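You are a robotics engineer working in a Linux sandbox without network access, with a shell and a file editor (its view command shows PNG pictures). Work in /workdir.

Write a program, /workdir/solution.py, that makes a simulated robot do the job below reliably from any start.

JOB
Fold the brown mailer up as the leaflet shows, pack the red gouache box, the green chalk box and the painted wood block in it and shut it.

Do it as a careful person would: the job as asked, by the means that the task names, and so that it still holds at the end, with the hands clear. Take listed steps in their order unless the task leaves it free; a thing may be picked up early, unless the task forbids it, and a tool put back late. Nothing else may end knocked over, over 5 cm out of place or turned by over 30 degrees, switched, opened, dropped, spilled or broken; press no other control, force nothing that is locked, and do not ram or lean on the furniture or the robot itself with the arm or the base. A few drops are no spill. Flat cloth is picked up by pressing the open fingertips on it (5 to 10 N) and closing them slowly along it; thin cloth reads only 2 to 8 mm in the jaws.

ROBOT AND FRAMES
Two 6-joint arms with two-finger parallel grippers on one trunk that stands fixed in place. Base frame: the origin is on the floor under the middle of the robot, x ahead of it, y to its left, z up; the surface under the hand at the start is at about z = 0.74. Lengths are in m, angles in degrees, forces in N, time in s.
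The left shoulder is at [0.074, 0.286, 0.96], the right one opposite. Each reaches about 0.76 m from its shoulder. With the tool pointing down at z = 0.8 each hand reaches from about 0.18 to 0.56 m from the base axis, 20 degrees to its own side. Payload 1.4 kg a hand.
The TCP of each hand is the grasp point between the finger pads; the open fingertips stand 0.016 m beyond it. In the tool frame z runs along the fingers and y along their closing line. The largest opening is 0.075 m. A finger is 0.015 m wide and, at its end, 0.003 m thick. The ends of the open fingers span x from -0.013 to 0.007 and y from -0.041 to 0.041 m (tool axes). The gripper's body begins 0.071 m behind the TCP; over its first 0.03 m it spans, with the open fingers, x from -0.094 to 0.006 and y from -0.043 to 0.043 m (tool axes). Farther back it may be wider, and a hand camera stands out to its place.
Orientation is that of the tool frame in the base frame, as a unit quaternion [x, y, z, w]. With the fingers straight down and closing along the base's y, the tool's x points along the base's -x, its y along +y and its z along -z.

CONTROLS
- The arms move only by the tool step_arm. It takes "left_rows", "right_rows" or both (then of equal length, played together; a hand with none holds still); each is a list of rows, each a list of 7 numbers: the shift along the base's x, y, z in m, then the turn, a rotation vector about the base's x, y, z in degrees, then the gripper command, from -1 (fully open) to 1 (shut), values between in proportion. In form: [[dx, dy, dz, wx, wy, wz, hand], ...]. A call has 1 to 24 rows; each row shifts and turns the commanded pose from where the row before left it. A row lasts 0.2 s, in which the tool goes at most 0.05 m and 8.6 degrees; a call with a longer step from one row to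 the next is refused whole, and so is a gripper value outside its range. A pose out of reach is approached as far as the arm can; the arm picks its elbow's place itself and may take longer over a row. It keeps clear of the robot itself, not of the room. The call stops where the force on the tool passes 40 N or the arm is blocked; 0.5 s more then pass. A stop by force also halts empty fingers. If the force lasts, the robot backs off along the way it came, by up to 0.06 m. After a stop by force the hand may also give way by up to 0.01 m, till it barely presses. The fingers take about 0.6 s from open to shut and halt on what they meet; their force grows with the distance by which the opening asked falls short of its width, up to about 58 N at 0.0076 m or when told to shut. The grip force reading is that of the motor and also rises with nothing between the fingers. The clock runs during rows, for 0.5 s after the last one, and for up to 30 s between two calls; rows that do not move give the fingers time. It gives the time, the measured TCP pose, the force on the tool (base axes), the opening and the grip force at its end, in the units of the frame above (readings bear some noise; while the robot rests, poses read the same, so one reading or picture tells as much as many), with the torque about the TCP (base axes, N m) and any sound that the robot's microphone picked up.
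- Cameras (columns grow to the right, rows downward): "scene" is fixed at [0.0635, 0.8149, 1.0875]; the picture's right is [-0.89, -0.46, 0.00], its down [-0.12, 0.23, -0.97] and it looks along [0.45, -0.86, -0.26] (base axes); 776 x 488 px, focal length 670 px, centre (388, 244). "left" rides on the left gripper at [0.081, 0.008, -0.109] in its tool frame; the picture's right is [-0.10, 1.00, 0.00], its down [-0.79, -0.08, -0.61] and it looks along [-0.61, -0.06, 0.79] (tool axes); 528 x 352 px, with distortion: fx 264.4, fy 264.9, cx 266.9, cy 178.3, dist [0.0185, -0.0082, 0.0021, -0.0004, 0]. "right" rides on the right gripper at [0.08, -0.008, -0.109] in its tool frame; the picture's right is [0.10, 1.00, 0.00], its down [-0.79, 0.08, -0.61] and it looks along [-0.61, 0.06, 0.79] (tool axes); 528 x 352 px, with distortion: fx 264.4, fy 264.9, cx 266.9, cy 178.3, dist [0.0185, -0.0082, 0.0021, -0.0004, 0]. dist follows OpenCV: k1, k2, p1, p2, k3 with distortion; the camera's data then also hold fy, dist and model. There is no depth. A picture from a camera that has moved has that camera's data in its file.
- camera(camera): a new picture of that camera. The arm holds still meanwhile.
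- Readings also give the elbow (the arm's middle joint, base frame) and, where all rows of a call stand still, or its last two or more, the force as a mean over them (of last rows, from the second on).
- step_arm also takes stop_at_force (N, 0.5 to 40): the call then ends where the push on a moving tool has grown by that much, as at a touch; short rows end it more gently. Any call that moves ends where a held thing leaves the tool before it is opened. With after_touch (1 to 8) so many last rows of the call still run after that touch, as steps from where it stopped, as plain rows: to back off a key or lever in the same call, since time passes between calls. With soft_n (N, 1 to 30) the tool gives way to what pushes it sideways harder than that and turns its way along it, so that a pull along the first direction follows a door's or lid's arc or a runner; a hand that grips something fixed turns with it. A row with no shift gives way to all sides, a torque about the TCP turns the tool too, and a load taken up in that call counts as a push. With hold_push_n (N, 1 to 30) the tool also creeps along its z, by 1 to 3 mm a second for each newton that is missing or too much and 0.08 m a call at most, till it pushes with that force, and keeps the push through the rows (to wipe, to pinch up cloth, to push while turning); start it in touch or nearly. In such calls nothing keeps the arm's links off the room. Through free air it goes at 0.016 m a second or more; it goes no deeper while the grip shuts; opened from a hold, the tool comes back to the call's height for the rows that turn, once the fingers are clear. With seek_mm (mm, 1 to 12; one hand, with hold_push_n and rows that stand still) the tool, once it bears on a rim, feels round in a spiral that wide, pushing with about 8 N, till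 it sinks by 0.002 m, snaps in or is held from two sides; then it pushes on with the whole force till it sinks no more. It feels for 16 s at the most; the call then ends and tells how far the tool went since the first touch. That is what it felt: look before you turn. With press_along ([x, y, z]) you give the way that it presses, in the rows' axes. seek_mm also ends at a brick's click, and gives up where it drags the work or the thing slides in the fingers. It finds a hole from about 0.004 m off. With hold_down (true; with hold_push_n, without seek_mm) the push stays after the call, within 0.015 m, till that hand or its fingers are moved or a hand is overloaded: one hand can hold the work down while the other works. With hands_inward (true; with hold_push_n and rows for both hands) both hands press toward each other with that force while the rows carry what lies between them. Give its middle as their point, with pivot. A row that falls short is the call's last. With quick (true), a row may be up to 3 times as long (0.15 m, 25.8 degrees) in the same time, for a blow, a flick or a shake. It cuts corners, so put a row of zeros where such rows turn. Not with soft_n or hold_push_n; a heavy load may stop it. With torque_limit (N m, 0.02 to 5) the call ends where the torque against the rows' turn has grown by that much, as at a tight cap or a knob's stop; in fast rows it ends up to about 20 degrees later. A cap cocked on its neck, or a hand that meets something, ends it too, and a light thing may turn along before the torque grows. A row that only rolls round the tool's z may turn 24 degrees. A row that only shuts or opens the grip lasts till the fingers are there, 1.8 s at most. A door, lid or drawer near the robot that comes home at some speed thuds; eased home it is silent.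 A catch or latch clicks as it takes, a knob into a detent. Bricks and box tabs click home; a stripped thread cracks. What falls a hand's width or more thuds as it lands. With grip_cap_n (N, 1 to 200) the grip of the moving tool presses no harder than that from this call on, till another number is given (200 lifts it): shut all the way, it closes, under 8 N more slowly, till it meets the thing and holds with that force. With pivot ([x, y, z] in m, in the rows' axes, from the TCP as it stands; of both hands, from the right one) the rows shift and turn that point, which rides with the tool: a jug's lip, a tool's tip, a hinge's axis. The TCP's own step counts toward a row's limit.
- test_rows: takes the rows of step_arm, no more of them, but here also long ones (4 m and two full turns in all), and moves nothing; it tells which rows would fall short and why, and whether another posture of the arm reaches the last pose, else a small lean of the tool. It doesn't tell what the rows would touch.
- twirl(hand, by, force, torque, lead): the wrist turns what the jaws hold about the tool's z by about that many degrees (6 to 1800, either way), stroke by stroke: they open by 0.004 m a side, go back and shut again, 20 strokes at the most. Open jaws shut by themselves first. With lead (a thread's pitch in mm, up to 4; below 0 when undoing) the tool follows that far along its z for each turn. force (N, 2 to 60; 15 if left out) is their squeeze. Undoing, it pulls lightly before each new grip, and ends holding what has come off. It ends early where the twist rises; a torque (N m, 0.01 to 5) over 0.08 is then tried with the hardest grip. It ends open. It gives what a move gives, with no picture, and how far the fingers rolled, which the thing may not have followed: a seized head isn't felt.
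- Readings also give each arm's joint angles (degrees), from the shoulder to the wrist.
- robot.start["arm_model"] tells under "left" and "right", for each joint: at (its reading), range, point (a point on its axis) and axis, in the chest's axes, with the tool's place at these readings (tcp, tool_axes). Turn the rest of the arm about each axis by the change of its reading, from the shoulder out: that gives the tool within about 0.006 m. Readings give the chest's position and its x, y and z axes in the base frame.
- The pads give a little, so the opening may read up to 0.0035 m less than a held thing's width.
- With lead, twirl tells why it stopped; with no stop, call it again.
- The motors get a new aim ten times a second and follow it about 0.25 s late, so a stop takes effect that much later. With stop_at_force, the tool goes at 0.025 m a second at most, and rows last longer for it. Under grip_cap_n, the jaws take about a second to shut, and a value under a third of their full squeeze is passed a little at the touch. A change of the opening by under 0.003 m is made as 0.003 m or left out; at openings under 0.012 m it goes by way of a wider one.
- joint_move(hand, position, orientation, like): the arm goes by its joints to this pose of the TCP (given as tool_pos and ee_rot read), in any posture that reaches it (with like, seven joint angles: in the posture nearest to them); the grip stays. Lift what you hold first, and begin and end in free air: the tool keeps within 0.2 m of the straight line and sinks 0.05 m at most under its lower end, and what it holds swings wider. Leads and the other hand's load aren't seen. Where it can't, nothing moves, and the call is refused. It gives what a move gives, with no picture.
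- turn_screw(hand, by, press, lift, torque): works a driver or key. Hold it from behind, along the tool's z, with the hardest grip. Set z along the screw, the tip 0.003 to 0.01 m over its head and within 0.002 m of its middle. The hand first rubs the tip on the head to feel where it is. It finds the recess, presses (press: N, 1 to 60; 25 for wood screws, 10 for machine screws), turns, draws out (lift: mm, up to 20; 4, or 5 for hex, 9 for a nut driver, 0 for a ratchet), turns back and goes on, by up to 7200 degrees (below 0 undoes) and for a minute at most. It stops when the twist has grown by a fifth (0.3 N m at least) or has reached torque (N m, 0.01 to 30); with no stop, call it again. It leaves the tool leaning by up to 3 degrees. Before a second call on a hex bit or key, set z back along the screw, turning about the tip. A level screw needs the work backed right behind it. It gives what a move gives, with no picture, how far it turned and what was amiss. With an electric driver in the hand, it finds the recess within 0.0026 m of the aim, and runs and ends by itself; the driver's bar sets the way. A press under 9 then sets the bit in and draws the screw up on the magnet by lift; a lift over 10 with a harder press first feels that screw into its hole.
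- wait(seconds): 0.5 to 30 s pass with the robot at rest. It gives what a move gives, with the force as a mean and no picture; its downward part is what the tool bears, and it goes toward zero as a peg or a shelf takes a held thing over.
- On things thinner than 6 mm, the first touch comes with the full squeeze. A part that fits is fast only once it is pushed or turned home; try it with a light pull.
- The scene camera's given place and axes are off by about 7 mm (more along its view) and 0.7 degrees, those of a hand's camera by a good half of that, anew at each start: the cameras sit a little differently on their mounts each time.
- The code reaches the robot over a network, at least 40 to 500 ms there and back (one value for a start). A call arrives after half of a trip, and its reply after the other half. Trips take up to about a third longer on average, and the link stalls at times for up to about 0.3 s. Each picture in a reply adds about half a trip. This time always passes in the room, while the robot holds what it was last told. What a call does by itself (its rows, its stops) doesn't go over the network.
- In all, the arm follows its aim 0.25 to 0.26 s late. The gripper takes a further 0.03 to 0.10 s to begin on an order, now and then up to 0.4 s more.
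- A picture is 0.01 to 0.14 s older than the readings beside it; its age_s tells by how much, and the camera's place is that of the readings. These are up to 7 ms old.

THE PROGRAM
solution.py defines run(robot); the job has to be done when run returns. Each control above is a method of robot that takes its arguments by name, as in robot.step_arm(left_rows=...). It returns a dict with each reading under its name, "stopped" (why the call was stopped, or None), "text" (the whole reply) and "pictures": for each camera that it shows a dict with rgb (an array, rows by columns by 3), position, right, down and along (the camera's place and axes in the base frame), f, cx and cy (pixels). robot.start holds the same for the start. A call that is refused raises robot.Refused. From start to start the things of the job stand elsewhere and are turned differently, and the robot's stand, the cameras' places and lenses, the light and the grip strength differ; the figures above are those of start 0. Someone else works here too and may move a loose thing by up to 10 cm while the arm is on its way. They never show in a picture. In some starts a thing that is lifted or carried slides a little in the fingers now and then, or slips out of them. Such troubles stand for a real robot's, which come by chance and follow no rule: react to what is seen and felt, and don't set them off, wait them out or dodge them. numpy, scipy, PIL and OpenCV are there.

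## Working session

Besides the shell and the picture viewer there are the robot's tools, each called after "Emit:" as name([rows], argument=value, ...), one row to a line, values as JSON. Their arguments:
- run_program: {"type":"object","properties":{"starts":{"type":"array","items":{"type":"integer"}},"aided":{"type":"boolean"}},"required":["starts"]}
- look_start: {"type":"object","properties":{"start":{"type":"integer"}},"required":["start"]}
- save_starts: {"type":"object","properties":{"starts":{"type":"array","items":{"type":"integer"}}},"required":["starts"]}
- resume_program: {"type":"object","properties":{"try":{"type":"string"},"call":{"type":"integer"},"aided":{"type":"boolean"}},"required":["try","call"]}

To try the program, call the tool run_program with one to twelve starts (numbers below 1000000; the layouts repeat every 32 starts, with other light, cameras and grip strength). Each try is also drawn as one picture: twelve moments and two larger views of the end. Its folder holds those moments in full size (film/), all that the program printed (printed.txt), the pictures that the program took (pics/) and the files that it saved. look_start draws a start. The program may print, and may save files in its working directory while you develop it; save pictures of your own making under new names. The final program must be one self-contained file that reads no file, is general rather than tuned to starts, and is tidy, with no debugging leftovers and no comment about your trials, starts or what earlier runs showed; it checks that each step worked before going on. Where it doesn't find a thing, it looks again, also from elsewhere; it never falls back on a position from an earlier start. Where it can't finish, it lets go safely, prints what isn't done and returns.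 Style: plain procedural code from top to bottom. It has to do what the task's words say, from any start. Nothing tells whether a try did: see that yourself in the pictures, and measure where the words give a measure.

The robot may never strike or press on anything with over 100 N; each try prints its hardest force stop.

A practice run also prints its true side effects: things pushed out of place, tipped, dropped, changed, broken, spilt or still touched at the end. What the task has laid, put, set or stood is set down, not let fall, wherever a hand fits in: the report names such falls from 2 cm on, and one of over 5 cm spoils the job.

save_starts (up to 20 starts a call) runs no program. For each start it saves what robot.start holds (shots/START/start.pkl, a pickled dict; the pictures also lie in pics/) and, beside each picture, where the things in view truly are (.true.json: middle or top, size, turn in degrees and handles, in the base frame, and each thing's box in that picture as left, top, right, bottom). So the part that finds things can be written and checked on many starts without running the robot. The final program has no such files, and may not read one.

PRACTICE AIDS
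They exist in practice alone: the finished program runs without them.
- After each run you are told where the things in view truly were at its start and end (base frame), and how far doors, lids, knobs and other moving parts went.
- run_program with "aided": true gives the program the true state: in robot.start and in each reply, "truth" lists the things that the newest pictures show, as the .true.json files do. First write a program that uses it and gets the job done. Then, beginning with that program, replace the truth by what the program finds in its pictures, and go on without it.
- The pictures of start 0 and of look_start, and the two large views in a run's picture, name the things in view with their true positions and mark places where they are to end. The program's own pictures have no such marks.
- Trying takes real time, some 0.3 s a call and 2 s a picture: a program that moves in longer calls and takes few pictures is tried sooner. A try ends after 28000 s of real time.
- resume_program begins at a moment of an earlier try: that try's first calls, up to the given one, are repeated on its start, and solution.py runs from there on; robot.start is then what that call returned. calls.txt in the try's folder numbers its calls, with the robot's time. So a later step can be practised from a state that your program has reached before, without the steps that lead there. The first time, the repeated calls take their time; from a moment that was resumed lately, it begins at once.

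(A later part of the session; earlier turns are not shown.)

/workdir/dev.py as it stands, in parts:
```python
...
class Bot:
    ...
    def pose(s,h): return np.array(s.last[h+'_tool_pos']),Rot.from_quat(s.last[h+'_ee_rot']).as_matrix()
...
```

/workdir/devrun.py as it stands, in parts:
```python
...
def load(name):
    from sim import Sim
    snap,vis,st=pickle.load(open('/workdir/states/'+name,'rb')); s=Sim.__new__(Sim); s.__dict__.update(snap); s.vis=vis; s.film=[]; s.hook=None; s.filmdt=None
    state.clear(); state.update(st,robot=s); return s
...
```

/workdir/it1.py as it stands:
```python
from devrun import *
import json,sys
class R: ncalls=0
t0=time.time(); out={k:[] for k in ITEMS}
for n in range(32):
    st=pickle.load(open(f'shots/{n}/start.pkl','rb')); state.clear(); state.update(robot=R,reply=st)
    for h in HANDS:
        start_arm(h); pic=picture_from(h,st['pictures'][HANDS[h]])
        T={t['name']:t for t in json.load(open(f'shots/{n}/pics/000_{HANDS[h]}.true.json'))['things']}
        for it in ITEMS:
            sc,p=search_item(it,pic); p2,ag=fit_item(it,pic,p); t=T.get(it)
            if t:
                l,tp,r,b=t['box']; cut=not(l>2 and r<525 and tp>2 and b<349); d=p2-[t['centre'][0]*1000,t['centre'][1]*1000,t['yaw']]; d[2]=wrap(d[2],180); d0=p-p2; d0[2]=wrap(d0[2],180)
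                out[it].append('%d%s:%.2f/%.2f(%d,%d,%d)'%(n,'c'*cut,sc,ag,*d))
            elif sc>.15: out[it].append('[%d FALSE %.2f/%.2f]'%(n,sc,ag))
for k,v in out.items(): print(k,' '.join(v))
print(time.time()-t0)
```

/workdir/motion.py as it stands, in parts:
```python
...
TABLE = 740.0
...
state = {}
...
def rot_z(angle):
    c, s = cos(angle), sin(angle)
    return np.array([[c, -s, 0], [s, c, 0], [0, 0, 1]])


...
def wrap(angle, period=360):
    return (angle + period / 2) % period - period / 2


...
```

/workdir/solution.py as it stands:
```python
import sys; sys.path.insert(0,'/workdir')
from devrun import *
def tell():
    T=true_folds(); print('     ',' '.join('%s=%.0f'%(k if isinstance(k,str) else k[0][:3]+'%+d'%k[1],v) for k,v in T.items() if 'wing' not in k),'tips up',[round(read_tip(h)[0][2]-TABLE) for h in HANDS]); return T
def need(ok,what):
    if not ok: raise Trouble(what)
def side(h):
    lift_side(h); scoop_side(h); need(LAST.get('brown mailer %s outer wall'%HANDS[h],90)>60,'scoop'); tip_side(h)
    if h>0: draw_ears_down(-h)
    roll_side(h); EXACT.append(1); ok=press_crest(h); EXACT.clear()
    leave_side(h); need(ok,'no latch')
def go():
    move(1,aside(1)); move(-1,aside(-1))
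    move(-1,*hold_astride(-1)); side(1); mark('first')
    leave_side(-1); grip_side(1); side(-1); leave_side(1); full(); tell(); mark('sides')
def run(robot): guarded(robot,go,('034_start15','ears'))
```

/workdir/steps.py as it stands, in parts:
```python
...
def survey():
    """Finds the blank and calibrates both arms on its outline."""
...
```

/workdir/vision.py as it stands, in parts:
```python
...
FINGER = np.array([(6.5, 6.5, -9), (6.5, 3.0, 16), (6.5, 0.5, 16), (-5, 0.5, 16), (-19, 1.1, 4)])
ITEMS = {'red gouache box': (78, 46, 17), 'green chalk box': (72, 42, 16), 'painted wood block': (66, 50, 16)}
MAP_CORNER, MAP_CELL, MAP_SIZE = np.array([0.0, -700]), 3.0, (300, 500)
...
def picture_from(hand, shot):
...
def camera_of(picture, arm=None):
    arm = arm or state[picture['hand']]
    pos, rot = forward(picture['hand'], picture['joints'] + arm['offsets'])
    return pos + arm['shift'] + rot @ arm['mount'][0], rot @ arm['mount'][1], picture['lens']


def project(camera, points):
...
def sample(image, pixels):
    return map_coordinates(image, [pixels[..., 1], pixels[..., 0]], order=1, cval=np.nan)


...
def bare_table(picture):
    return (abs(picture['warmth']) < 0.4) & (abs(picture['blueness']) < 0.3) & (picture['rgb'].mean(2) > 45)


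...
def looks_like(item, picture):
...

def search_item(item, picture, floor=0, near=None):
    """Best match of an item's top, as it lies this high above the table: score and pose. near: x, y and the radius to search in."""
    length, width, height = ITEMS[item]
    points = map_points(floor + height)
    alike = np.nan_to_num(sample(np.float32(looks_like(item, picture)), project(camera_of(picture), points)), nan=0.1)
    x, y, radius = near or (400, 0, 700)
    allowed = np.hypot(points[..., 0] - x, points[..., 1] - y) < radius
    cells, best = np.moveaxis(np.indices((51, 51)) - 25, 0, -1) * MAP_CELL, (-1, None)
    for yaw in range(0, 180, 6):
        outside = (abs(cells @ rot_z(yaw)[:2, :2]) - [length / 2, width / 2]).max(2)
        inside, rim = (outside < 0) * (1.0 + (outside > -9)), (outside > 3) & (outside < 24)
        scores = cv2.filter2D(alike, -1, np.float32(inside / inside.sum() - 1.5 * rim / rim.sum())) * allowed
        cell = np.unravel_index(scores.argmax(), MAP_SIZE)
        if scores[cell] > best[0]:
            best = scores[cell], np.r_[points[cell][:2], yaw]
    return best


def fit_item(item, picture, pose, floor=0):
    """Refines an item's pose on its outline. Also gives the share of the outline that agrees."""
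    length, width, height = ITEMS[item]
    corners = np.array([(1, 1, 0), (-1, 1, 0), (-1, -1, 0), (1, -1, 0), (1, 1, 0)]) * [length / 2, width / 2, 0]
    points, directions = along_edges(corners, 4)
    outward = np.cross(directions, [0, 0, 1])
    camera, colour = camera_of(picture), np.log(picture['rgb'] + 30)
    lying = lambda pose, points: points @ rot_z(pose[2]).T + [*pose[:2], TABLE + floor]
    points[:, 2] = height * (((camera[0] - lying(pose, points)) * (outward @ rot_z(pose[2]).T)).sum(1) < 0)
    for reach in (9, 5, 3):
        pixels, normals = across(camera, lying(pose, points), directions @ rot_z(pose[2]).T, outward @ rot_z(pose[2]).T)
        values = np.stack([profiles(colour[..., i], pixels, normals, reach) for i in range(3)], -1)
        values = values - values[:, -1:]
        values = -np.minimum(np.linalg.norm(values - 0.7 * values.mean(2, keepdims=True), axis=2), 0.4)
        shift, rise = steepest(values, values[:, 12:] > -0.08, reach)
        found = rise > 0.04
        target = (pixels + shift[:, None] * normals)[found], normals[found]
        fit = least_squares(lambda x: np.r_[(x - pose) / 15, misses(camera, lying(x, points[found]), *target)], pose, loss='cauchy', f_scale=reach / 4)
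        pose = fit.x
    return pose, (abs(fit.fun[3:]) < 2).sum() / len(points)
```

```bash
cd /workdir; sed -i "s/            if t:/            if t and 'box' in t and 'yaw' in t:/" it1.py; python3 it1.py
```

```text
red gouache box 0:0.62/0.50(65,-49,3) 0:0.66/0.77(10,-17,2) 1:0.77/1.00(3,18,0) 2c:0.66/0.78(11,6,-1) 3:0.72/1.00(-2,-6,1) 4:0.75/1.00(-12,9,0) 5:0.73/1.00(8,1,0) 6c:0.10/0.15(16,61,-85) 7c:0.65/0.53(-24,51,0) 7c:0.56/0.70(-13,16,-3) 8c:0.46/0.52(45,-7,0) 8c:0.63/0.80(3,2,-1) 9:0.69/1.00(0,-3,2) 10c:0.03/0.05(-78,55,70) 10:0.73/0.98(-14,10,-4) 12:0.61/0.78(-5,-9,-4) 13:0.74/1.00(6,1,1) 14:0.62/0.83(19,-19,-2) 14:0.68/1.00(10,-5,5) 15c:0.42/0.40(25,5,-84) 15:0.71/0.82(-37,21,4) 16:0.72/1.00(23,-2,4) 17:0.74/0.97(6,-17,0) 18c:0.42/0.55(3,13,0) 19c:0.11/0.20(-18,-6,83) 19c:0.30/0.45(0,13,-6) 20:0.74/1.00(3,0,2) 21c:0.53/0.72(23,1,3) 22:0.75/1.00(2,36,-2) 23c:0.18/0.32(-16,28,-3) 24c:0.24/0.28(-30,-6,-4) 24:0.74/1.00(-16,-15,0) 25:0.72/1.00(17,1,3) 26c:0.33/0.38(-14,15,0) 26c:0.34/0.35(10,-19,-89) 27:0.69/1.00(13,-34,0) 28c:0.68/0.85(-1,-19,4) 29c:0.41/0.60(-7,-11,0) 30:0.76/1.00(-10,-18,0) 31c:0.26/0.37(1,27,1) 31:0.73/1.00(1,2,-1)
green chalk box 0:0.48/0.48(69,-28,-79) 1c:0.50/0.61(-34,35,3) 2:0.55/0.89(11,-4,8) 2:0.24/0.59(17,5,0) 3c:0.52/0.68(37,-26,1) 3:0.55/1.00(-3,-1,1) 4c:0.41/0.45(6,-3,3) 4:0.42/0.57(-18,14,0) 5:0.25/0.45(13,0,0) 6:0.53/0.71(26,46,8) 6:0.45/1.00(-4,3,0) 7:0.49/0.55(-28,56,-2) 7:0.53/0.62(-16,12,-2) 8:0.42/0.98(46,-3,3) 8:0.42/0.89(6,2,0) 9c:0.44/0.59(-15,-3,-3) 9:0.29/0.38(28,-4,-82) 10c:0.48/0.71(-60,2,-11) 11:0.49/1.00(2,1,0) 12:0.62/0.80(-2,-22,-1) 12:0.49/0.91(-12,-21,-3) 13c:0.42/0.59(3,-10,-1) 13:0.23/0.36(5,-14,-86) 14:0.33/0.64(29,-47,80) 14:0.38/0.54(-5,28,-63) 15:0.56/0.96(16,-3,8) 15:0.15/0.32(-51,11,-80) 16c:0.07/0.21(46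,-28,-76) 16:0.50/1.00(24,6,5) 17c:0.34/0.50(-20,-1,-3) 17:0.48/0.91(8,-14,1) 18c:0.19/0.23(-20,11,-88) 18:0.41/0.68(6,14,-1) 19:0.43/0.95(13,-57,-2) 19:0.35/0.57(0,-15,-5) 20c:0.04/0.75(-57,620,-20) 20:0.44/0.61(0,8,3) 21:0.53/0.96(18,2,4) 21:0.50/1.00(27,12,5) 22c:0.53/0.77(39,-39,5) 23:0.60/1.00(-16,20,-4) 24:0.50/0.96(-26,-16,-3) 24:0.08/0.21(-2,-21,89) 25c:0.17/0.32(13,-22,6) 25:0.31/0.45(22,11,3) 26:0.49/0.77(-17,20,-4) 26:0.53/1.00(-5,-3,0) 28c:0.35/0.39(38,3,5) 28:0.59/1.00(-6,-10,2) 29:0.41/1.00(-8,-12,0) 30c:0.19/0.21(30,-31,-80) 30:0.47/0.79(-13,-18,0) 31c:0.45/0.55(1,50,-1) 31:0.48/0.89(0,0,0)
painted wood block 0:0.93/0.96(-22,-14,7) 0c:0.42/0.50(-16,-31,0) 1:0.83/0.66(-23,6,-1) [1 FALSE 0.60/0.48] 2:0.68/0.50(-33,-20,1) [2 FALSE 0.66/0.50] 3:0.95/1.00(-9,-1,3) [3 FALSE 0.43/0.57] [4 FALSE 0.63/0.71] [4 FALSE 0.52/0.50] 5:0.90/0.91(-2,-13,-2) 5c:0.43/0.59(421,-395,35) 6c:0.89/0.71(1,32,3) [6 FALSE 0.53/0.50] 7c:0.38/0.64(426,-185,-83) [7 FALSE 0.31/0.50] 8:0.96/1.00(-2,10,3) [8 FALSE 0.25/0.34] 9:0.90/1.00(8,-9,-2) [9 FALSE 0.61/0.36] 10:0.97/0.98(39,5,-5) 11:0.92/1.00(10,-6,-1) [11 FALSE 0.53/0.59] 12:0.91/1.00(1,-12,0) 13:0.91/1.00(5,-11,0) [13 FALSE 0.54/0.59] 14:0.94/1.00(15,0,0) [14 FALSE 0.17/0.46] 15:0.72/0.55(-47,-18,6) [15 FALSE 0.57/0.39] 16c:0.89/0.93(2,-8,2) [16 FALSE 0.55/0.48] 17c:0.64/0.64(23,0,-4) [17 FALSE 0.47/0.50] 18c:0.43/0.45(-4,-1,0) [18 FALSE 0.58/0.43] 19:0.96/0.84(34,-3,-6) [19 FALSE 0.29/0.38] 20:0.85/0.59(2,-33,1) [20 FALSE 0.54/0.50] 21:0.88/1.00(-34,4,3) [21 FALSE 0.57/0.48] 22:0.85/0.84(-11,-16,3) 22c:0.79/0.50(42,91,0) 23c:0.78/0.75(-12,-14,0) [23 FALSE 0.55/0.52] 24:0.93/1.00(13,-8,-2) [24 FALSE 0.30/0.61] 25:0.85/0.55(0,-17,0) 25c:0.37/0.48(453,-31,16) 26:0.94/1.00(0,4,-1) [26 FALSE 0.38/0.45] 27:0.79/0.91(1,-6,3) 28c:0.84/0.79(-16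,-3,4) [28 FALSE 0.65/0.66] 29:0.84/0.84(-7,-28,1) [29 FALSE 0.61/0.59] 30:0.90/0.93(-22,0,1) 30c:0.44/0.61(387,-350,59) 31c:0.65/0.50(-8,30,2) [31 FALSE 0.41/0.48]
96.52764129638672
```

```bash
cd /workdir; python3 - <<'E'
s=open('/workdir/vision.py').read()
s=s.replace('''    alike = np.nan_to_num(sample(np.float32(looks_like(item, picture)), project(camera_of(picture), points)), nan=0.1)
''','''    pixels = project(camera_of(picture), points)
    alike = np.nan_to_num(sample(np.float32(looks_like(item, picture)), pixels))
    foreign = alike + 0.5 * (floor == 0) * np.nan_to_num(sample(np.float32(~bare_table(picture)), pixels), nan=1)
''')
s=s.replace('''(outside > 3) & (outside < 24)
        scores = cv2.filter2D(alike, -1, np.float32(inside / inside.sum() - 1.5 * rim / rim.sum())) * allowed''','''1.0 * (outside > 3) * (outside < 27)
        scores = (cv2.filter2D(alike, -1, inside / inside.sum()) - cv2.filter2D(foreign, -1, rim / rim.sum())) * allowed''')
open('/workdir/vision.py','w').write(s)
E
python3 it1.py
```

```text
red gouache box 0:0.52/0.50(65,-49,3) 0:0.63/0.77(10,-17,2) 1:0.77/1.00(3,18,0) 2c:0.54/0.78(11,6,-1) 3:0.68/1.00(-2,-6,1) 4:0.73/1.00(-12,9,0) 5:0.71/1.00(8,1,0) 6c:0.00/0.00(287,36,36) 7c:0.52/0.53(-24,51,0) 7c:0.40/0.70(-13,16,-3) 8c:0.25/0.52(45,-7,0) 8c:0.53/0.80(3,2,-1) 9:0.63/1.00(0,-3,2) 10c:0.00/0.00(248,-38,66) 10:0.68/0.98(-14,10,-4) 12:0.52/0.78(-5,-9,-4) 13:0.71/1.00(6,1,1) 14:0.58/0.83(19,-18,0) 14:0.64/1.00(10,-5,5) 15c:0.22/0.40(25,5,-83) 15:0.68/0.82(-37,21,4) 16:0.68/1.00(23,-2,4) 17:0.71/0.97(6,-17,0) 18c:0.22/0.40(27,18,1) 19c:0.00/0.00(51,657,-52) 19c:0.09/0.23(26,7,-4) 20:0.71/1.00(3,0,2) 21c:0.40/0.72(23,1,3) 22:0.73/1.00(2,36,-2) 23c:0.01/0.45(107,32,-53) 24c:0.07/0.08(7,59,-83) 24:0.73/1.00(-16,-15,0) 25:0.69/1.00(17,1,3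) 26c:0.12/0.22(16,17,0) 26c:0.19/0.32(26,-2,1) 27:0.63/1.00(13,-34,0) 28c:0.59/0.85(-1,-19,4) 29c:0.27/0.45(15,-8,0) 30:0.74/1.00(-10,-18,0) 31c:0.09/0.08(33,75,-46) 31:0.72/1.00(1,2,-1)
green chalk box 0:0.31/0.61(69,-51,-40) 1c:0.40/0.54(-33,35,4) 2:0.50/0.89(11,-4,8) 2:0.16/0.43(0,15,88) 3c:0.39/0.68(37,-26,1) 3:0.56/1.00(-3,-1,1) 4c:0.21/0.45(6,-3,3) 4:0.33/0.57(-18,14,0) 5:0.06/0.43(16,33,-10) 6:0.51/0.57(27,44,2) 6:0.44/1.00(-4,3,0) 7:0.40/0.48(-27,56,-1) 7:0.51/0.62(-16,12,-2) 8:0.40/0.98(46,-3,3) 8:0.38/0.89(6,2,0) 9c:0.29/0.59(-15,-3,-3) 9:0.14/0.48(34,-20,81) 10c:0.38/0.71(-60,2,-11) 11:0.49/1.00(2,1,0) 12:0.52/0.80(-2,-22,-1) 12:0.45/0.91(-12,-21,-3) 13c:0.30/0.59(3,-10,-1) 13:0.07/0.39(-12,-31,-82) 14:0.15/0.43(11,-51,9) 14:0.24/0.55(-5,28,-63) 15:0.54/0.96(16,-3,8) 15:0.02/0.41(-69,58,27) 16c:0.00/0.00(34,661,75) 16:0.50/1.00(24,6,5) 17c:0.12/0.50(-20,-1,-3) 17:0.43/0.91(8,-14,1) 18c:0.04/0.11(4,78,23) 18:0.29/0.68(6,14,-1) 19:0.39/0.95(13,-57,-2) 19:0.14/0.57(0,-15,-5) 20c:0.00/0.00(-151,681,48) 20:0.23/0.61(0,8,3) 21:0.53/0.96(18,2,4) 21:0.46/1.00(27,12,5) 22c:0.44/0.77(39,-39,5) 23:0.59/1.00(-16,20,-4) 24:0.50/0.96(-26,-16,-3) 24:0.01/0.50(-169,-66,65) 25c:0.03/0.09(-7,52,29) 25:0.11/0.39(2,-5,26) 26:0.48/0.70(-17,21,0) 26:0.53/1.00(-5,-3,0) 28c:0.16/0.23(50,21,-86) 28:0.55/1.00(-6,-10,2) 29:0.41/1.00(-8,-12,0) 30c:0.05/0.04(29,43,-54) 30:0.46/0.79(-13,-18,0) 31c:0.35/0.48(0,50,-7) 31:0.48/0.89(0,0,0)
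painted wood block 0:0.90/0.96(-22,-14,7) 0c:0.24/0.50(-5,-29,-87) 1:0.72/0.66(-23,6,-1) [1 FALSE 0.38/0.54] 2:0.67/0.48(-34,-20,1) [2 FALSE 0.39/0.52] 3:0.92/1.00(-9,-1,3) [4 FALSE 0.34/0.71] [4 FALSE 0.25/0.50] 5:0.78/0.91(-2,-13,-2) 5c:0.10/0.12(45,-28,-3) 6c:0.74/0.71(1,32,3) [6 FALSE 0.23/0.50] 7c:0.00/0.00(10,-78,-33) 8:0.93/1.00(-2,10,3) 9:0.88/1.00(8,-9,-2) [9 FALSE 0.37/0.36] 10:0.94/0.98(39,5,-5) 11:0.84/1.00(10,-6,-1) [11 FALSE 0.32/0.59] 12:0.82/1.00(1,-12,0) 13:0.88/1.00(5,-11,0) 14:0.88/1.00(15,0,0) 15:0.71/0.54(-46,-18,6) [15 FALSE 0.15/0.39] 16c:0.79/0.93(2,-8,2) [16 FALSE 0.22/0.48] 17c:0.43/0.45(25,-17,-4) [17 FALSE 0.21/0.50] 18c:0.24/0.05(6,-13,87) [18 FALSE 0.25/0.32] 19:0.77/0.84(34,-3,-6) 20:0.74/0.59(2,-33,1) [20 FALSE 0.26/0.48] 21:0.82/1.00(-34,4,3) [21 FALSE 0.16/0.46] 22:0.81/0.84(-11,-16,3) 22c:0.63/0.50(42,91,0) 23c:0.66/0.75(-12,-14,0) [23 FALSE 0.41/0.52] 24:0.90/1.00(13,-8,-2) 25:0.85/0.55(0,-17,0) 25c:0.18/0.46(481,81,10) 26:0.90/1.00(0,4,-1) 27:0.66/0.91(1,-6,3) 28c:0.71/0.79(-16,-3,4) [28 FALSE 0.27/0.66] 29:0.76/0.84(-7,-28,1) [29 FALSE 0.34/0.59] 30:0.85/0.93(-22,0,1) 30c:0.10/0.29(-78,-548,-43) 31c:0.48/0.50(-8,29,2)
164.72103118896484
```

```bash
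cd /workdir; python3 - <<'E'
s=open('/workdir/vision.py').read()
a=s.index('def search_item'); b=s.index('def fit_item')
s=s[:a]+'''def search_item(item, picture, near, radius, floor=0):
    """Best match of an item's top around a place, if it lies this high above the table: score (1 is usual) and pose."""
    length, width, height, coloured = ITEMS[item]
    grid = lambda half: np.moveaxis(np.indices((2 * half + 1,) * 2) - half, 0, -1) * MAP_CELL
    cells = grid(int(radius / MAP_CELL) + 25) + near[:2]
    pixels = project(camera_of(picture), np.insert(cells, 2, TABLE + floor + height, axis=2))
    alike = np.nan_to_num(sample(np.float32(looks_like(item, picture)), pixels))
    foreign = alike + np.nan_to_num(sample(np.float32(~bare_table(picture)), pixels), nan=1) * (0 if floor else 0.5)
    best = -1, None
    for yaw in range(0, 180, 6):
        outside = (abs(grid(25) @ rot_z(yaw)[:2, :2]) - [length / 2, width / 2]).max(2)
        inside, rim = np.float32((outside < 0) * (1 + (outside > -9))), np.float32((outside > 3) & (outside < 27))
        scores = cv2.matchTemplate(alike, inside / inside.sum(), cv2.TM_CCORR) - cv2.matchTemplate(foreign, rim / rim.sum(), cv2.TM_CCORR)
        _, score, _, (j, i) = cv2.minMaxLoc(scores / coloured)
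        if score > best[0]:
            best = score, np.r_[cells[i + 25, j + 25], yaw]
    return best


'''+s[b:]
s=s.replace("ITEMS = {'red gouache box': (78, 46, 17), 'green chalk box': (72, 42, 16), 'painted wood block': (66, 50, 16)}","# length, width, height, and the share of the top that shows the item's main colour\nITEMS = {'red gouache box': (78, 46, 17, 0.72), 'green chalk box': (72, 42, 16, 0.5), 'painted wood block': (66, 50, 16, 0.9)}")
s=s.replace("    length, width, height = ITEMS[item]\n","    length, width, height, _ = ITEMS[item]\n")
open('/workdir/vision.py','w').write(s)
E
cat > it2.py <<'E'
from devrun import *
import json,sys
ims=[]
for n in (12,15):
    _,st=pickle.load(open(f'runs/020_start{n}/survey.pkl','rb')); state.clear(); state.update(st)
    T={}
    for c in('scene','left','right'):
        for t in json.load(open(f'shots/{n}/pics/000_{c}.true.json'))['things']: T[t['name']]=t
    views,wide,x,err=st['dev']; pics=[p for p,_ in views]+wide; t0=time.time()
    for it in ITEMS:
        o=[]
        for i,pic in enumerate(pics):
            if (pic['hand']>0)!=(it[0]=='p'): continue
            sc,p=search_item(it,pic,[410,350*pic['hand']],250)
            if sc>.4:
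                p2,ag=fit_item(it,pic,p); t=T[it]; d=p2-[t['centre'][0]*1000,t['centre'][1]*1000,t['yaw']]; d[2]=wrap(d[2],180); o.append('%d:%.2f/%.2f(%.0f,%.0f,%.0f)'%(i,sc,ag,*d))
        print(n,it,*o)
    print(time.time()-t0, 'box', state['box'], T['brown mailer']['centre'],T['brown mailer']['yaw'])
    ims.append(np.hstack([cv2.cvtColor(np.uint8(state['free']*255)[::-1,::-1],8)[:300],*[cv2.resize(np.uint8(p['rgb'])[...,::-1],(450,300)) for p in wide]]))
cv2.imwrite('v/i.png',np.vstack(ims))
E
python3 it2.py
```

```text
Traceback (most recent call last):
  File "/workdir/it2.py", line 9, in <module>
    views,wide,x,err=st['dev']; pics=[p for p,_ in views]+wide; t0=time.time()
                     ~~^^^^^^^
KeyError: 'dev'
```

View /workdir/v/i.png

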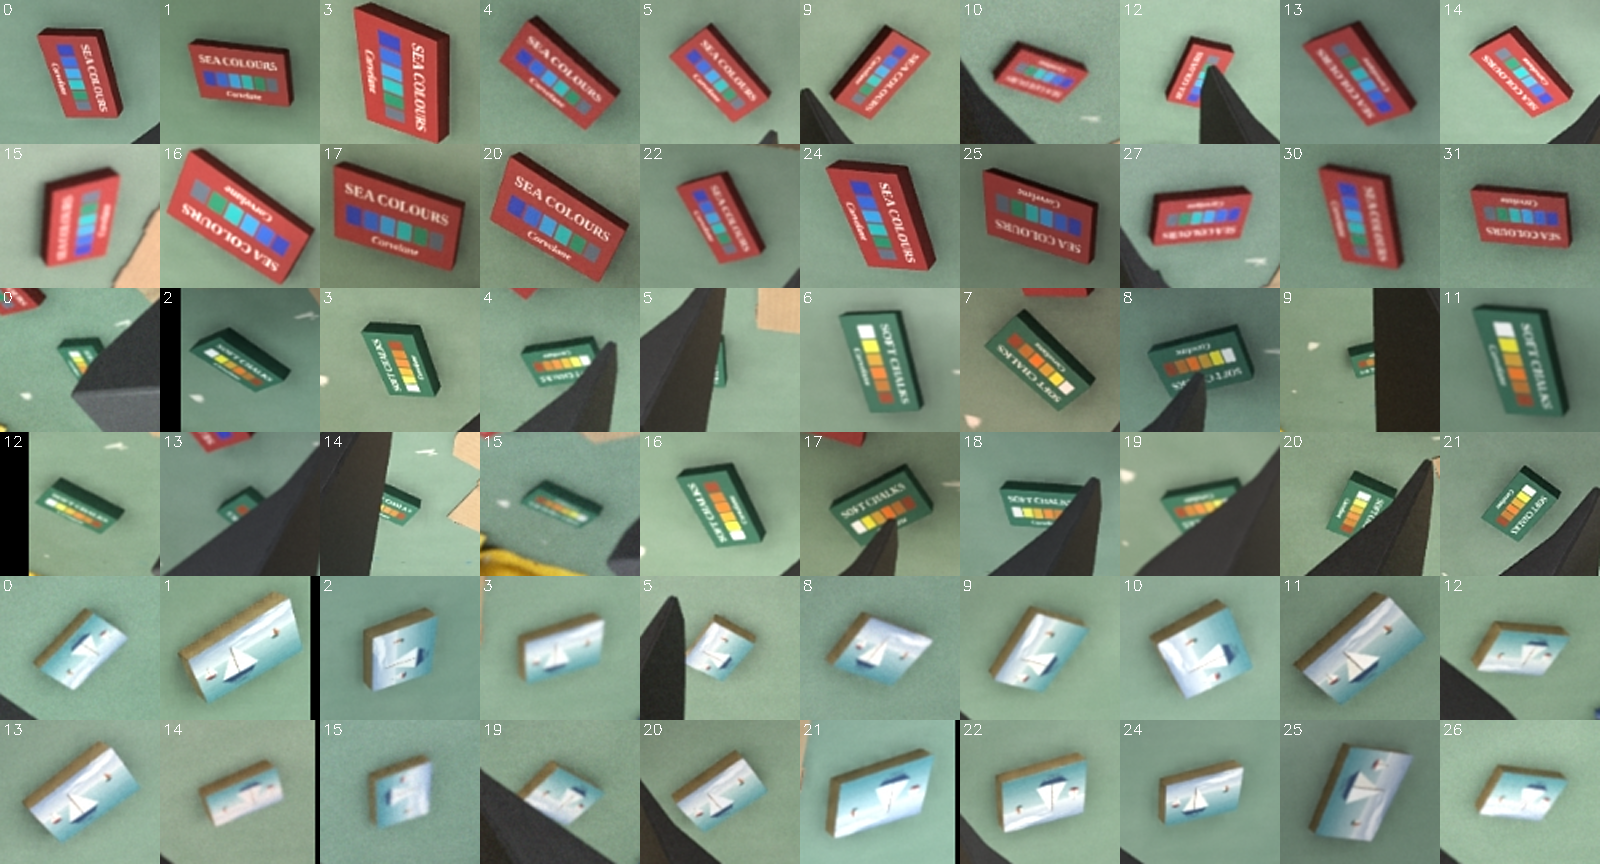

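```bash
cd /workdir; ls runs/020_start12 runs/019_start* | head -40; cat runs/020_start12/solution.py; grep -n camera runs/020_start12/calls.txt | wc -l
```

```text
runs/019_start15:
cal.pkl
calls.txt
film
film.png
pics
printed.txt
solution.py

runs/019_start24:
cal.pkl
calls.txt
film
film.png
pics
printed.txt
solution.py

runs/019_start30:
cal.pkl
calls.txt
film
film.png
pics
printed.txt
solution.py

runs/020_start12:
calls.txt
film
film.png
pics
printed.txt
solution.py
survey.pkl
turned.pkl
import sys; sys.path.insert(0,'/workdir')
from devrun import *
def go():
    t=time.process_time(); survey(); views,wide,x,errors=state.pop('dev'); note('survey')
    print('cpu %.1f'%(time.process_time()-t),x[3:18],x[18:],[('%d:%.1f'%(len(e),abs(e).mean())) for e in errors]); mark('survey')
    turn_blank(); mark('turned')
def run(robot): guarded(robot,go)
34
```

```bash
cd /workdir; cat > it2.py <<'E'
from devrun import *
import json,sys,glob
ims=[]
for n in (12,15):
    _,st=pickle.load(open(f'runs/020_start{n}/survey.pkl','rb')); state.clear(); state.update(st)
    T={}
    for c in('scene','left','right'):
        for t in json.load(open(f'shots/{n}/pics/000_{c}.true.json'))['things']: T[t['name']]=t
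    pics=[]
    for f in sorted(glob.glob(f'runs/020_start{n}/pics/*.png')):
        if 'scene' in f or '/000' in f: continue
        j=json.load(open(f[:-3]+'json')); h=1 if 'left' in f else -1
        if not pics: print(f,list(j))
        j['rgb']=cv2.imread(f)[...,::-1]
        try: pics.append(picture_from(h,j))
        except KeyError as e: print(j.keys(),e); raise
    pics=pics[:22]; t0=time.time()
    for it in ITEMS:
        o=[]
        for i,pic in enumerate(pics):
            if (pic['hand']>0)!=(it[0]=='p'): continue
            sc,p=search_item(it,pic,[410,350*pic['hand']],250)
            if sc>.4:
                p2,ag=fit_item(it,pic,p); t=T[it]; d=p2-[t['centre'][0]*1000,t['centre'][1]*1000,t['yaw']]; d[2]=wrap(d[2],180); o.append('%d:%.2f/%.2f(%.0f,%.0f,%.0f)'%(i,sc,ag,*d))
        print(n,it,*o)
    print(time.time()-t0, 'box', state['box'], T['brown mailer']['centre'],T['brown mailer']['yaw'])
    ims.append(np.hstack([cv2.cvtColor(np.uint8(state['free']*255)[::-1,::-1],8)[:300],*[cv2.resize(np.uint8(p['rgb'])[...,::-1],(450,300)) for p in pics[-2:]]]))
cv2.imwrite('v/i.png',np.vstack(ims))
E
python3 it2.py
```

```text
runs/020_start12/pics/002_left.png ['position', 'right', 'down', 'along', 'f', 'cx', 'cy', 'fy', 'dist', 'model', 'age_s']
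12 red gouache box
12 green chalk box 19:0.53/0.11(12,11,61)
12 painted wood block 0:0.86/0.98(-7,2,0)
2.3099238872528076 box [458.7  27.7 -95.6] [0.461, 0.027, 0.741] -96.0
runs/020_start15/pics/002_left.png ['position', 'right', 'down', 'along', 'f', 'cx', 'cy', 'fy', 'dist', 'model', 'age_s']
15 red gouache box 21:0.88/0.87(4,4,1)
15 green chalk box 17:0.94/0.86(2,3,2) 21:0.74/0.82(4,4,0)
15 painted wood block 0:0.74/0.66(-4,4,0) 20:0.97/0.96(-3,7,-0)
1.9153366088867188 box [401.4 -46.6 -85.7] [0.4, -0.052, 0.741] -86.0
```

View /workdir/v/i.png

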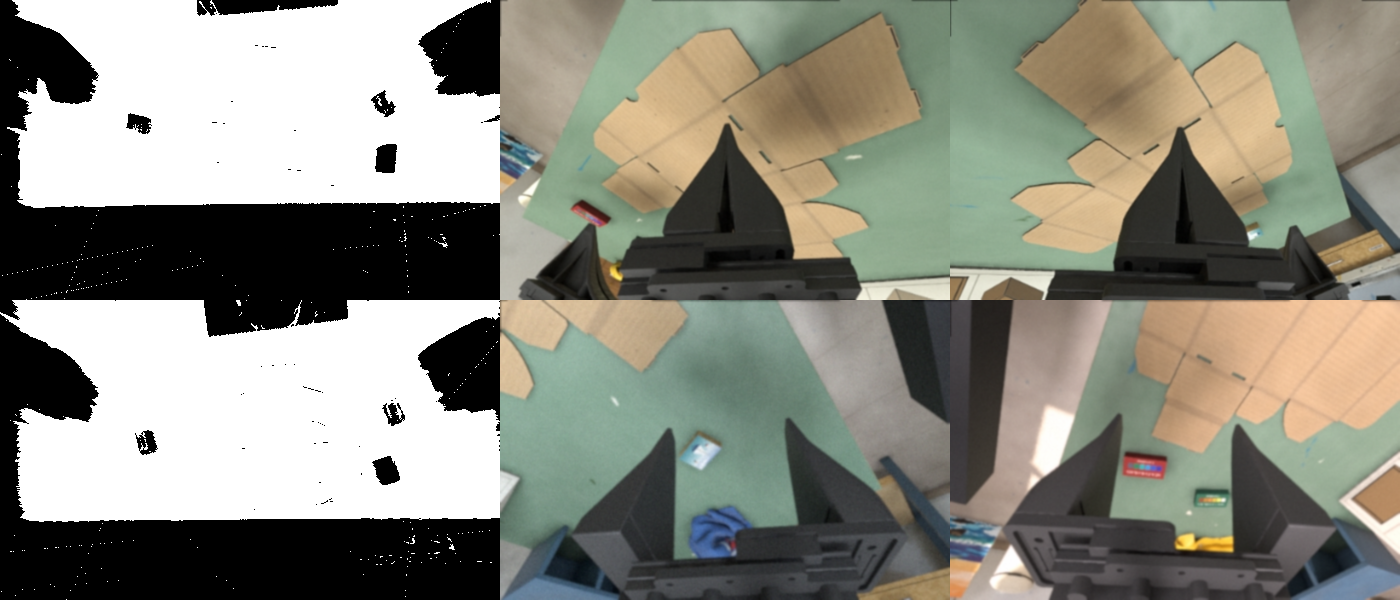

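```bash
cd /workdir; for r in 048 049; do grep -v '^$' runs/${r}_start15/printed.txt | cut -c1-200 | grep -E 'rolled|shut|soft|lean|open|hard|old|STOP|free|click'; echo; done
```

```text
169 378 rolled r e(1,-5,1) w1 F(-3,2,2) g48 rI=112 box(1,-5,-1)
170 380 STOP stopped in row 8 (right hand): the held thing left the tool; the comma rI=134 rt=25
171 384 shut   r e(2,8,1) w3 F(-2,-1,28) g8 rI=123 rt=56
172 387 open   r e(2,6,2) w2 F(-7,-1,31) g16 rI=106 rt=67
173 389 shut   r e(2,8,2) w3 F(-7,3,32) g9 rI=110 rt=70
174 391 lean-7 r e(2,8,1) w3 F(-2,2,25) g19 rI=86 rt=94 [heard: click, click]
175 393 shut   r e(2,2,2) w1 F(1,1,21) g9 rI=88 rt=92
177 398 free   r e(2,8,-1) w2 F(2,0,0) g0 F=88 rt=90
181 402 free   l e(1,7,1) w2 F(1,1,1) g0 rO=90 lfe=85 rI=89 lbe=82 F=90 box(-3,-3,-1)
196 444 rolled l e(-2,0,-2) w2 F(-2,2,2) g47 lI=111 lO=87
197 448 shut   l e(-1,12,-4) w3 F(-5,1,30) g8 lI=122 lO=90 lt=58
198 450 open   l e(-1,9,-3) w2 F(-4,-1,31) g18 lI=95 lt=76
199 452 shut   l e(-1,11,-3) w2 F(-7,4,33) g9 lI=110 lt=70 box(-6,-3,2)
200 455 lean-7 l e(0,11,-2) w4 F(-2,3,26) g21
201 457 shut   l e(2,4,2) w2 F(-3,5,25) g9
202 460 lean-13 l e(1,8,-1) w3 F(-1,1,26) g28
203 462 shut   l e(2,1,2) w5 F(-3,5,23) g9 lI=108 lt=73
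205 467 free   l e(-5,7,-3) w2 F(1,-2,-1) g0 lt=40 lI=73 lO=51
    leave_side(1); full(); need(c1(-1)>70,'opened'); grip_side(-1); side(1); leave_side(-1); full(); tell(); mark('sides')

169 377 rolled l e(1,-5,2) w1 F(-3,1,2) g48 lI=114
170 380 STOP stopped in row 8 (left hand): the held thing left the tool; the comman lI=134 lt=26
172 384 shut   l e(5,2,4) w2 F(0,-1,16) g8 lI=124 lt=56 |90.5 55.7 123.7|
173 386 soft   l e(0,6,-2) w2 F(-4,-2,30) g9 lI=120 lt=59 |90.4 59.4 120.2|
174 389 lean   l e(-2,2,-4) w2 F(-3,2,28) g14 lI=113 lt=67 |90.2 66.9 113.0|
175 392 lean+  l e(1,4,2) w2 F(1,-4,22) g10 lI=111 |90.0 68.3 111.1|
176 394 open   l e(-3,2,-5) w2 F(-3,1,29) g18 lI=105 lt=71 |89.7 70.6 105.3|
177 398 soft   l e(-2,3,-5) w2 F(-3,2,36) g13 |89.8 69.8 106.3|
178 399 hard   l e(-1,6,-3) w2 F(-5,5,27) g9 lt=76 |90.3 75.9 104.4|
179 402 old    l e(0,8,-3) w3 F(-1,1,25) g20 lI=86 lt=94 |90.3 94.2 86.2| [heard: click, click]
180 405 free   l e(3,8,0) w2 F(2,0,-2) g0 F=88
181 408 free   r e(-1,11,0) w2 F(2,0,-1) g0 rfe=85 box(-1,-5,1)
193 450 rolled r e(-4,-1,-2) w2 F(-2,2,2) g48 rI=114 rO=88 rt=19 B=89 box(-6,-7,-3)
194 452 STOP stopped in row 11 (right hand): the held thing left the tool; the comm rI=132 rO=90 rt=30
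196 456 shut   r e(3,5,6) w2 F(-3,-3,21) g8 rI=122 rt=57 |90.4 57.1 122.4|
197 458 soft   r e(-2,7,2) w2 F(-5,-4,35) g8 |90.4 58.2 121.3|
198 461 lean   r e(0,4,0) w2 F(-8,3,32) g13 rI=90 rt=91 |90.3 90.9 89.5| [heard: click, click]
199 464 free   r e(-2,1,-2) w1 F(3,0,0) g0
200 466 STOP stopped in row 3 (left hand): the force on the tool passed its limit a lt=92 box(-7,-5,-3)
201 469 free   l e(1,8,1) w2 F(2,0,-2) g0 rI=88 box(-7,-2,-3)
```

```bash
cd /workdir; cat runs/029_start15/solution.py runs/034_start15/solution.py runs/038_start15/solution.py dry.py; grep -v '^$' runs/034_start15/printed.txt | cut -c1-170 | head -50; grep -v '^$' runs/029_start15/printed.txt | cut -c1-170 | head -32
```

```text
import sys; sys.path.insert(0,'/workdir')
from devrun import *
def go():
    front_wall(-1); mark('front'); turn_box(1); state['folds']={'front':81,'back':81,'tuck':10}; W={'front':10,'back':10}
    look(W,'walls'); mark('box'); ears(1); known(); look(W,'ears1'); ears(-1); known(); look(W,'ears2'); snap(); mark('ears'); side(1); known(); look(W,'side'); snap()
def run(robot): guarded(robot,go,('027_start15','back'))
import sys; sys.path.insert(0,'/workdir')
from devrun import *
def go():
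    print(state['box'],box_truth())
    look({'front':8,'back':8})
    ears(1)
    ears(-1)
    look({'front':8,'back':8},'ears'); full(); mark('ears')
    lift_side(1); mark('lifted')
    roll_side(1); full(); mark('rolled')
def run(robot): guarded(robot,go,('029_start15','box'))
import sys; sys.path.insert(0,'/workdir')
from devrun import *
EAR=[(n,s) for n in('front ear','back ear') for s in(1,-1)]
def go():
    back_wall(1); mark('back')
    state['folds']={'back':90,'front':25,'tuck':8,('back ear',1):-15,('back ear',-1):-15}
    look({'back':12,'front':15,'lid':5,'tuck':15,('back ear',1):12,('back ear',-1):12},'l1',out=195)
    move(1,key(1,0,220,200,20,20))
    front_wall(-1); mark('front'); full()
    turn_box(1); state['folds'].update({'front':90,('front ear',1):-15,('front ear',-1):-15})
    look({'back':12,'front':12,'lid':5,'tuck':15,**{e:12 for e in EAR}},'l2'); mark('box')
def run(robot): guarded(robot,go,('020_start15','turned'))
"""run solution.py on the stand-in through the same wrapper"""
import sys,os,runpy,io,contextlib; sys.path.insert(0,'/workdir')
from sim import Sim
class W:
    def __init__(s,r): s.r=r
    def __getattr__(s,n): return getattr(s.r,n)
os.makedirs('/tmp/dry',exist_ok=True); os.chdir('/tmp/dry'); b=io.StringIO()
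with contextlib.redirect_stdout(b): runpy.run_path('/workdir/solution.py')['run'](W(Sim(int(sys.argv[1]),err=1)))
print(b.getvalue().strip())
[396.9  -3.3 -91. ] [396.  -8. -91.]
115 229 look   box(-1,-4,0)
      agree 443 front 82/? back 77/?
116 234 hold   r e(-1,4,0) w1 F(-1,1,21) g0 F=81 B=76
118 239 sweep  l e(-1,7,-6) w2 F(2,1,0) g0 lbe=37 B=91
119 241 sweep  l e(2,7,-6) w2 F(1,2,1) g0 lbe=91 B=82
120 242 sweep  l e(-2,2,-5) w2 F(-3,1,2) g0 lbe=141 B=61
122 249 free   l e(4,-1,-1) w2 F(2,0,-2) g0 lbe=82
124 258 sweep  l e(1,4,-4) w2 F(-2,2,2) g64 lfe=110 F=76
125 261 over   l e(2,2,-3) w1 F(1,0,-2) g10 lfe=168 F=90
126 263 free   l e(9,-2,4) w2 F(0,-1,-2) g53 F=77 lfe=85
128 271 erect  l e(4,1,-6) w2 F(4,1,0) g0 lW=9 B=92
129 274 free   l e(3,2,-2) w1 F(-3,-1,0) g0 B=80 lW=2
131 280 hold   l e(-1,1,-3) w1 F(0,0,18) g0
133 285 sweep  r e(3,8,-5) w2 F(2,1,-2) g0 rbe=34 B=90
134 286 sweep  r e(3,9,-6) w2 F(0,1,2) g0 rbe=86 B=85
135 288 sweep  r e(0,4,-4) w1 F(-2,1,1) g0 rbe=139 B=65
137 295 free   r e(6,1,5) w2 F(1,-1,0) g0 rbe=80
139 303 sweep  r e(2,7,-5) w2 F(-1,3,1) g64 rfe=105
140 306 over   r e(3,4,-3) w2 F(1,1,0) g10 rfe=168 F=89
141 309 free   r e(8,-2,8) w2 F(-1,0,-1) g53 F=76 rfe=85
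143 317 erect  r e(4,3,-5) w1 F(5,1,-2) g0 rW=9 B=92
144 319 free   r e(1,-1,-1) w1 F(-3,-1,1) g0 B=80 rW=2
148 324 look  
      agree 390 front 83/? back 82/?
151 324 full   lfe=85 rfe=84 rbe=80 lbe=82 box(-1,-4,0)
MARK ears call 151 real 519
152 329 hold   r e(-2,3,0) w1 F(-2,4,25) g0 F=76 B=80
154 337 top    l e(-1,-1,-3) w1 F(0,5,0) g60 lI=31 lt=16
157 348 top    l e(-1,-7,-6) w2 F(-1,4,1) g60 lI=63 lO=4
158 350 set    l e(-3,3,-4) w1 F(4,0,-1) g60 lI=29 lt=3 lO=0
MARK lifted call 158 real 607
159 354 scoop  l e(-3,3,-5) w2 F(2,2,-2) g0 lI=43 lt=9 lO=21
160 357 90     l e(2,0,0) w1 F(-1,2,2) g50 lI=54 lt=12 lO=64
161 359 in     l e(1,-1,2) w1 F(0,1,3) g57 lt=9 lI=44 lfe=90 lO=90 lbe=90 B=79
162 360 65     l e(3,-2,2) w2 F(-1,1,1) g60 lt=15 lI=61 lfe=96 lO=92 lbe=97
163 362 100    l e(3,-1,3) w1 F(-2,1,2) g51 lI=87 lfe=98 lbe=100
164 363 140    l e(3,-1,3) w1 F(-2,2,2) g40 lI=118 lfe=91 lbe=91
165 365 150    l e(3,-1,12) w1 F(-3,3,7) g26 lI=126 lt=22
166 367 near   l e(5,-3,14) w1 F(-2,1,13) g21 lI=124 lt=33
167 369 shut   l e(5,-2,14) w1 F(-1,1,11) g19 lt=37
168 371 down   l e(2,1,15) w1 F(-3,2,27) g15 lt=44 F=78
169 373 free   l e(3,-3,1) w1 F(-1,0,0) g26 lI=73 lt=20 lfe=85 lO=51 lbe=82
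172 373 full   rfe=84 lI=72 F=78 rbe=80 lt=20 lfe=85 B=79 lO=50 lbe=82 box(-1,-4,0)
MARK rolled call 172 real 734
 99 197 hold   l e(-2,1,-2) w2 F(0,0,20) g0 B=80 F=22 box(1,-1,-1)
103 205 over   r e(0,7,-3) w2 F(-3,10,2) g0 F=138 lfe=-6 rfe=-6
106 214 free   r e(-4,3,-3) w0 F(-4,-2,0) g0 F=81 lfe=-1 rfe=-1
MARK front call 106 real 119
107 218 grip   l e(2,3,-10) w2 F(1,-1,-1) g2 F=88 B=78 box(1,-4,-1)
108 223 turned l e(0,1,-4) w0 F(2,-2,-2) g2 F=86 box(-4,-8,0) tilt3
109 226 free   l e(0,-2,-2) w2 F(0,0,0) g40 F=81 B=76 T=8
112 228 look   box(-1,-5,0)
      agree 453 front 82/? back 77/?
MARK box call 112 real 187
113 233 hold   r e(-3,5,-1) w1 F(-1,2,24) g0
116 241 over   l e(-11,6,-25) w6 F(0,0,3) g0 lbe=22
118 249 free   l e(0,-1,-2) w1 F(1,0,-2) g0
121 258 over   l e(-6,-3,1) w2 F(-2,1,1) g0 lfe=146 F=70
123 266 free   l e(3,-1,-2) w1 F(0,-1,-2) g0 lfe=85
127 270 look  
      agree 300 front 69/? back 76/?
128 275 hold   l e(-1,1,-3) w1 F(0,1,21) g0
131 283 over   r e(-16,3,-25) w6 F(1,0,1) g0 rbe=23
133 291 free   r e(6,2,2) w1 F(1,0,-2) g0
136 301 over   r e(-1,-3,3) w2 F(-2,1,0) g0 rfe=143
138 308 free   r e(4,-2,2) w1 F(-1,0,-3) g0 rfe=83
142 313 look  
      agree 317 front 68/? back 76/?
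MARK ears call 143 real 588
144 318 hold   r e(-2,6,0) w1 F(-2,2,24) g0
146 326 top    l e(-1,1,-5) w1 F(1,5,0) g61 lI=28 lt=16
149 336 top    l e(-1,-6,-6) w2 F(-2,3,0) g60 lI=62 lO=4
150 338 set    l e(-2,4,-4) w2 F(3,0,-1) g60 lI=28 lt=3 lO=0
152 345 60     l e(-1,4,-3) w2 F(-1,1,-2) g55 lI=82 lt=14 lO=10 B=58
153 347 90     l e(0,4,-4) w1 F(-2,2,0) g70 lI=116
154 349 135    l e(-1,2,0) w1 F(-2,3,2) g53 lI=139 lO=4 lbe=12
```

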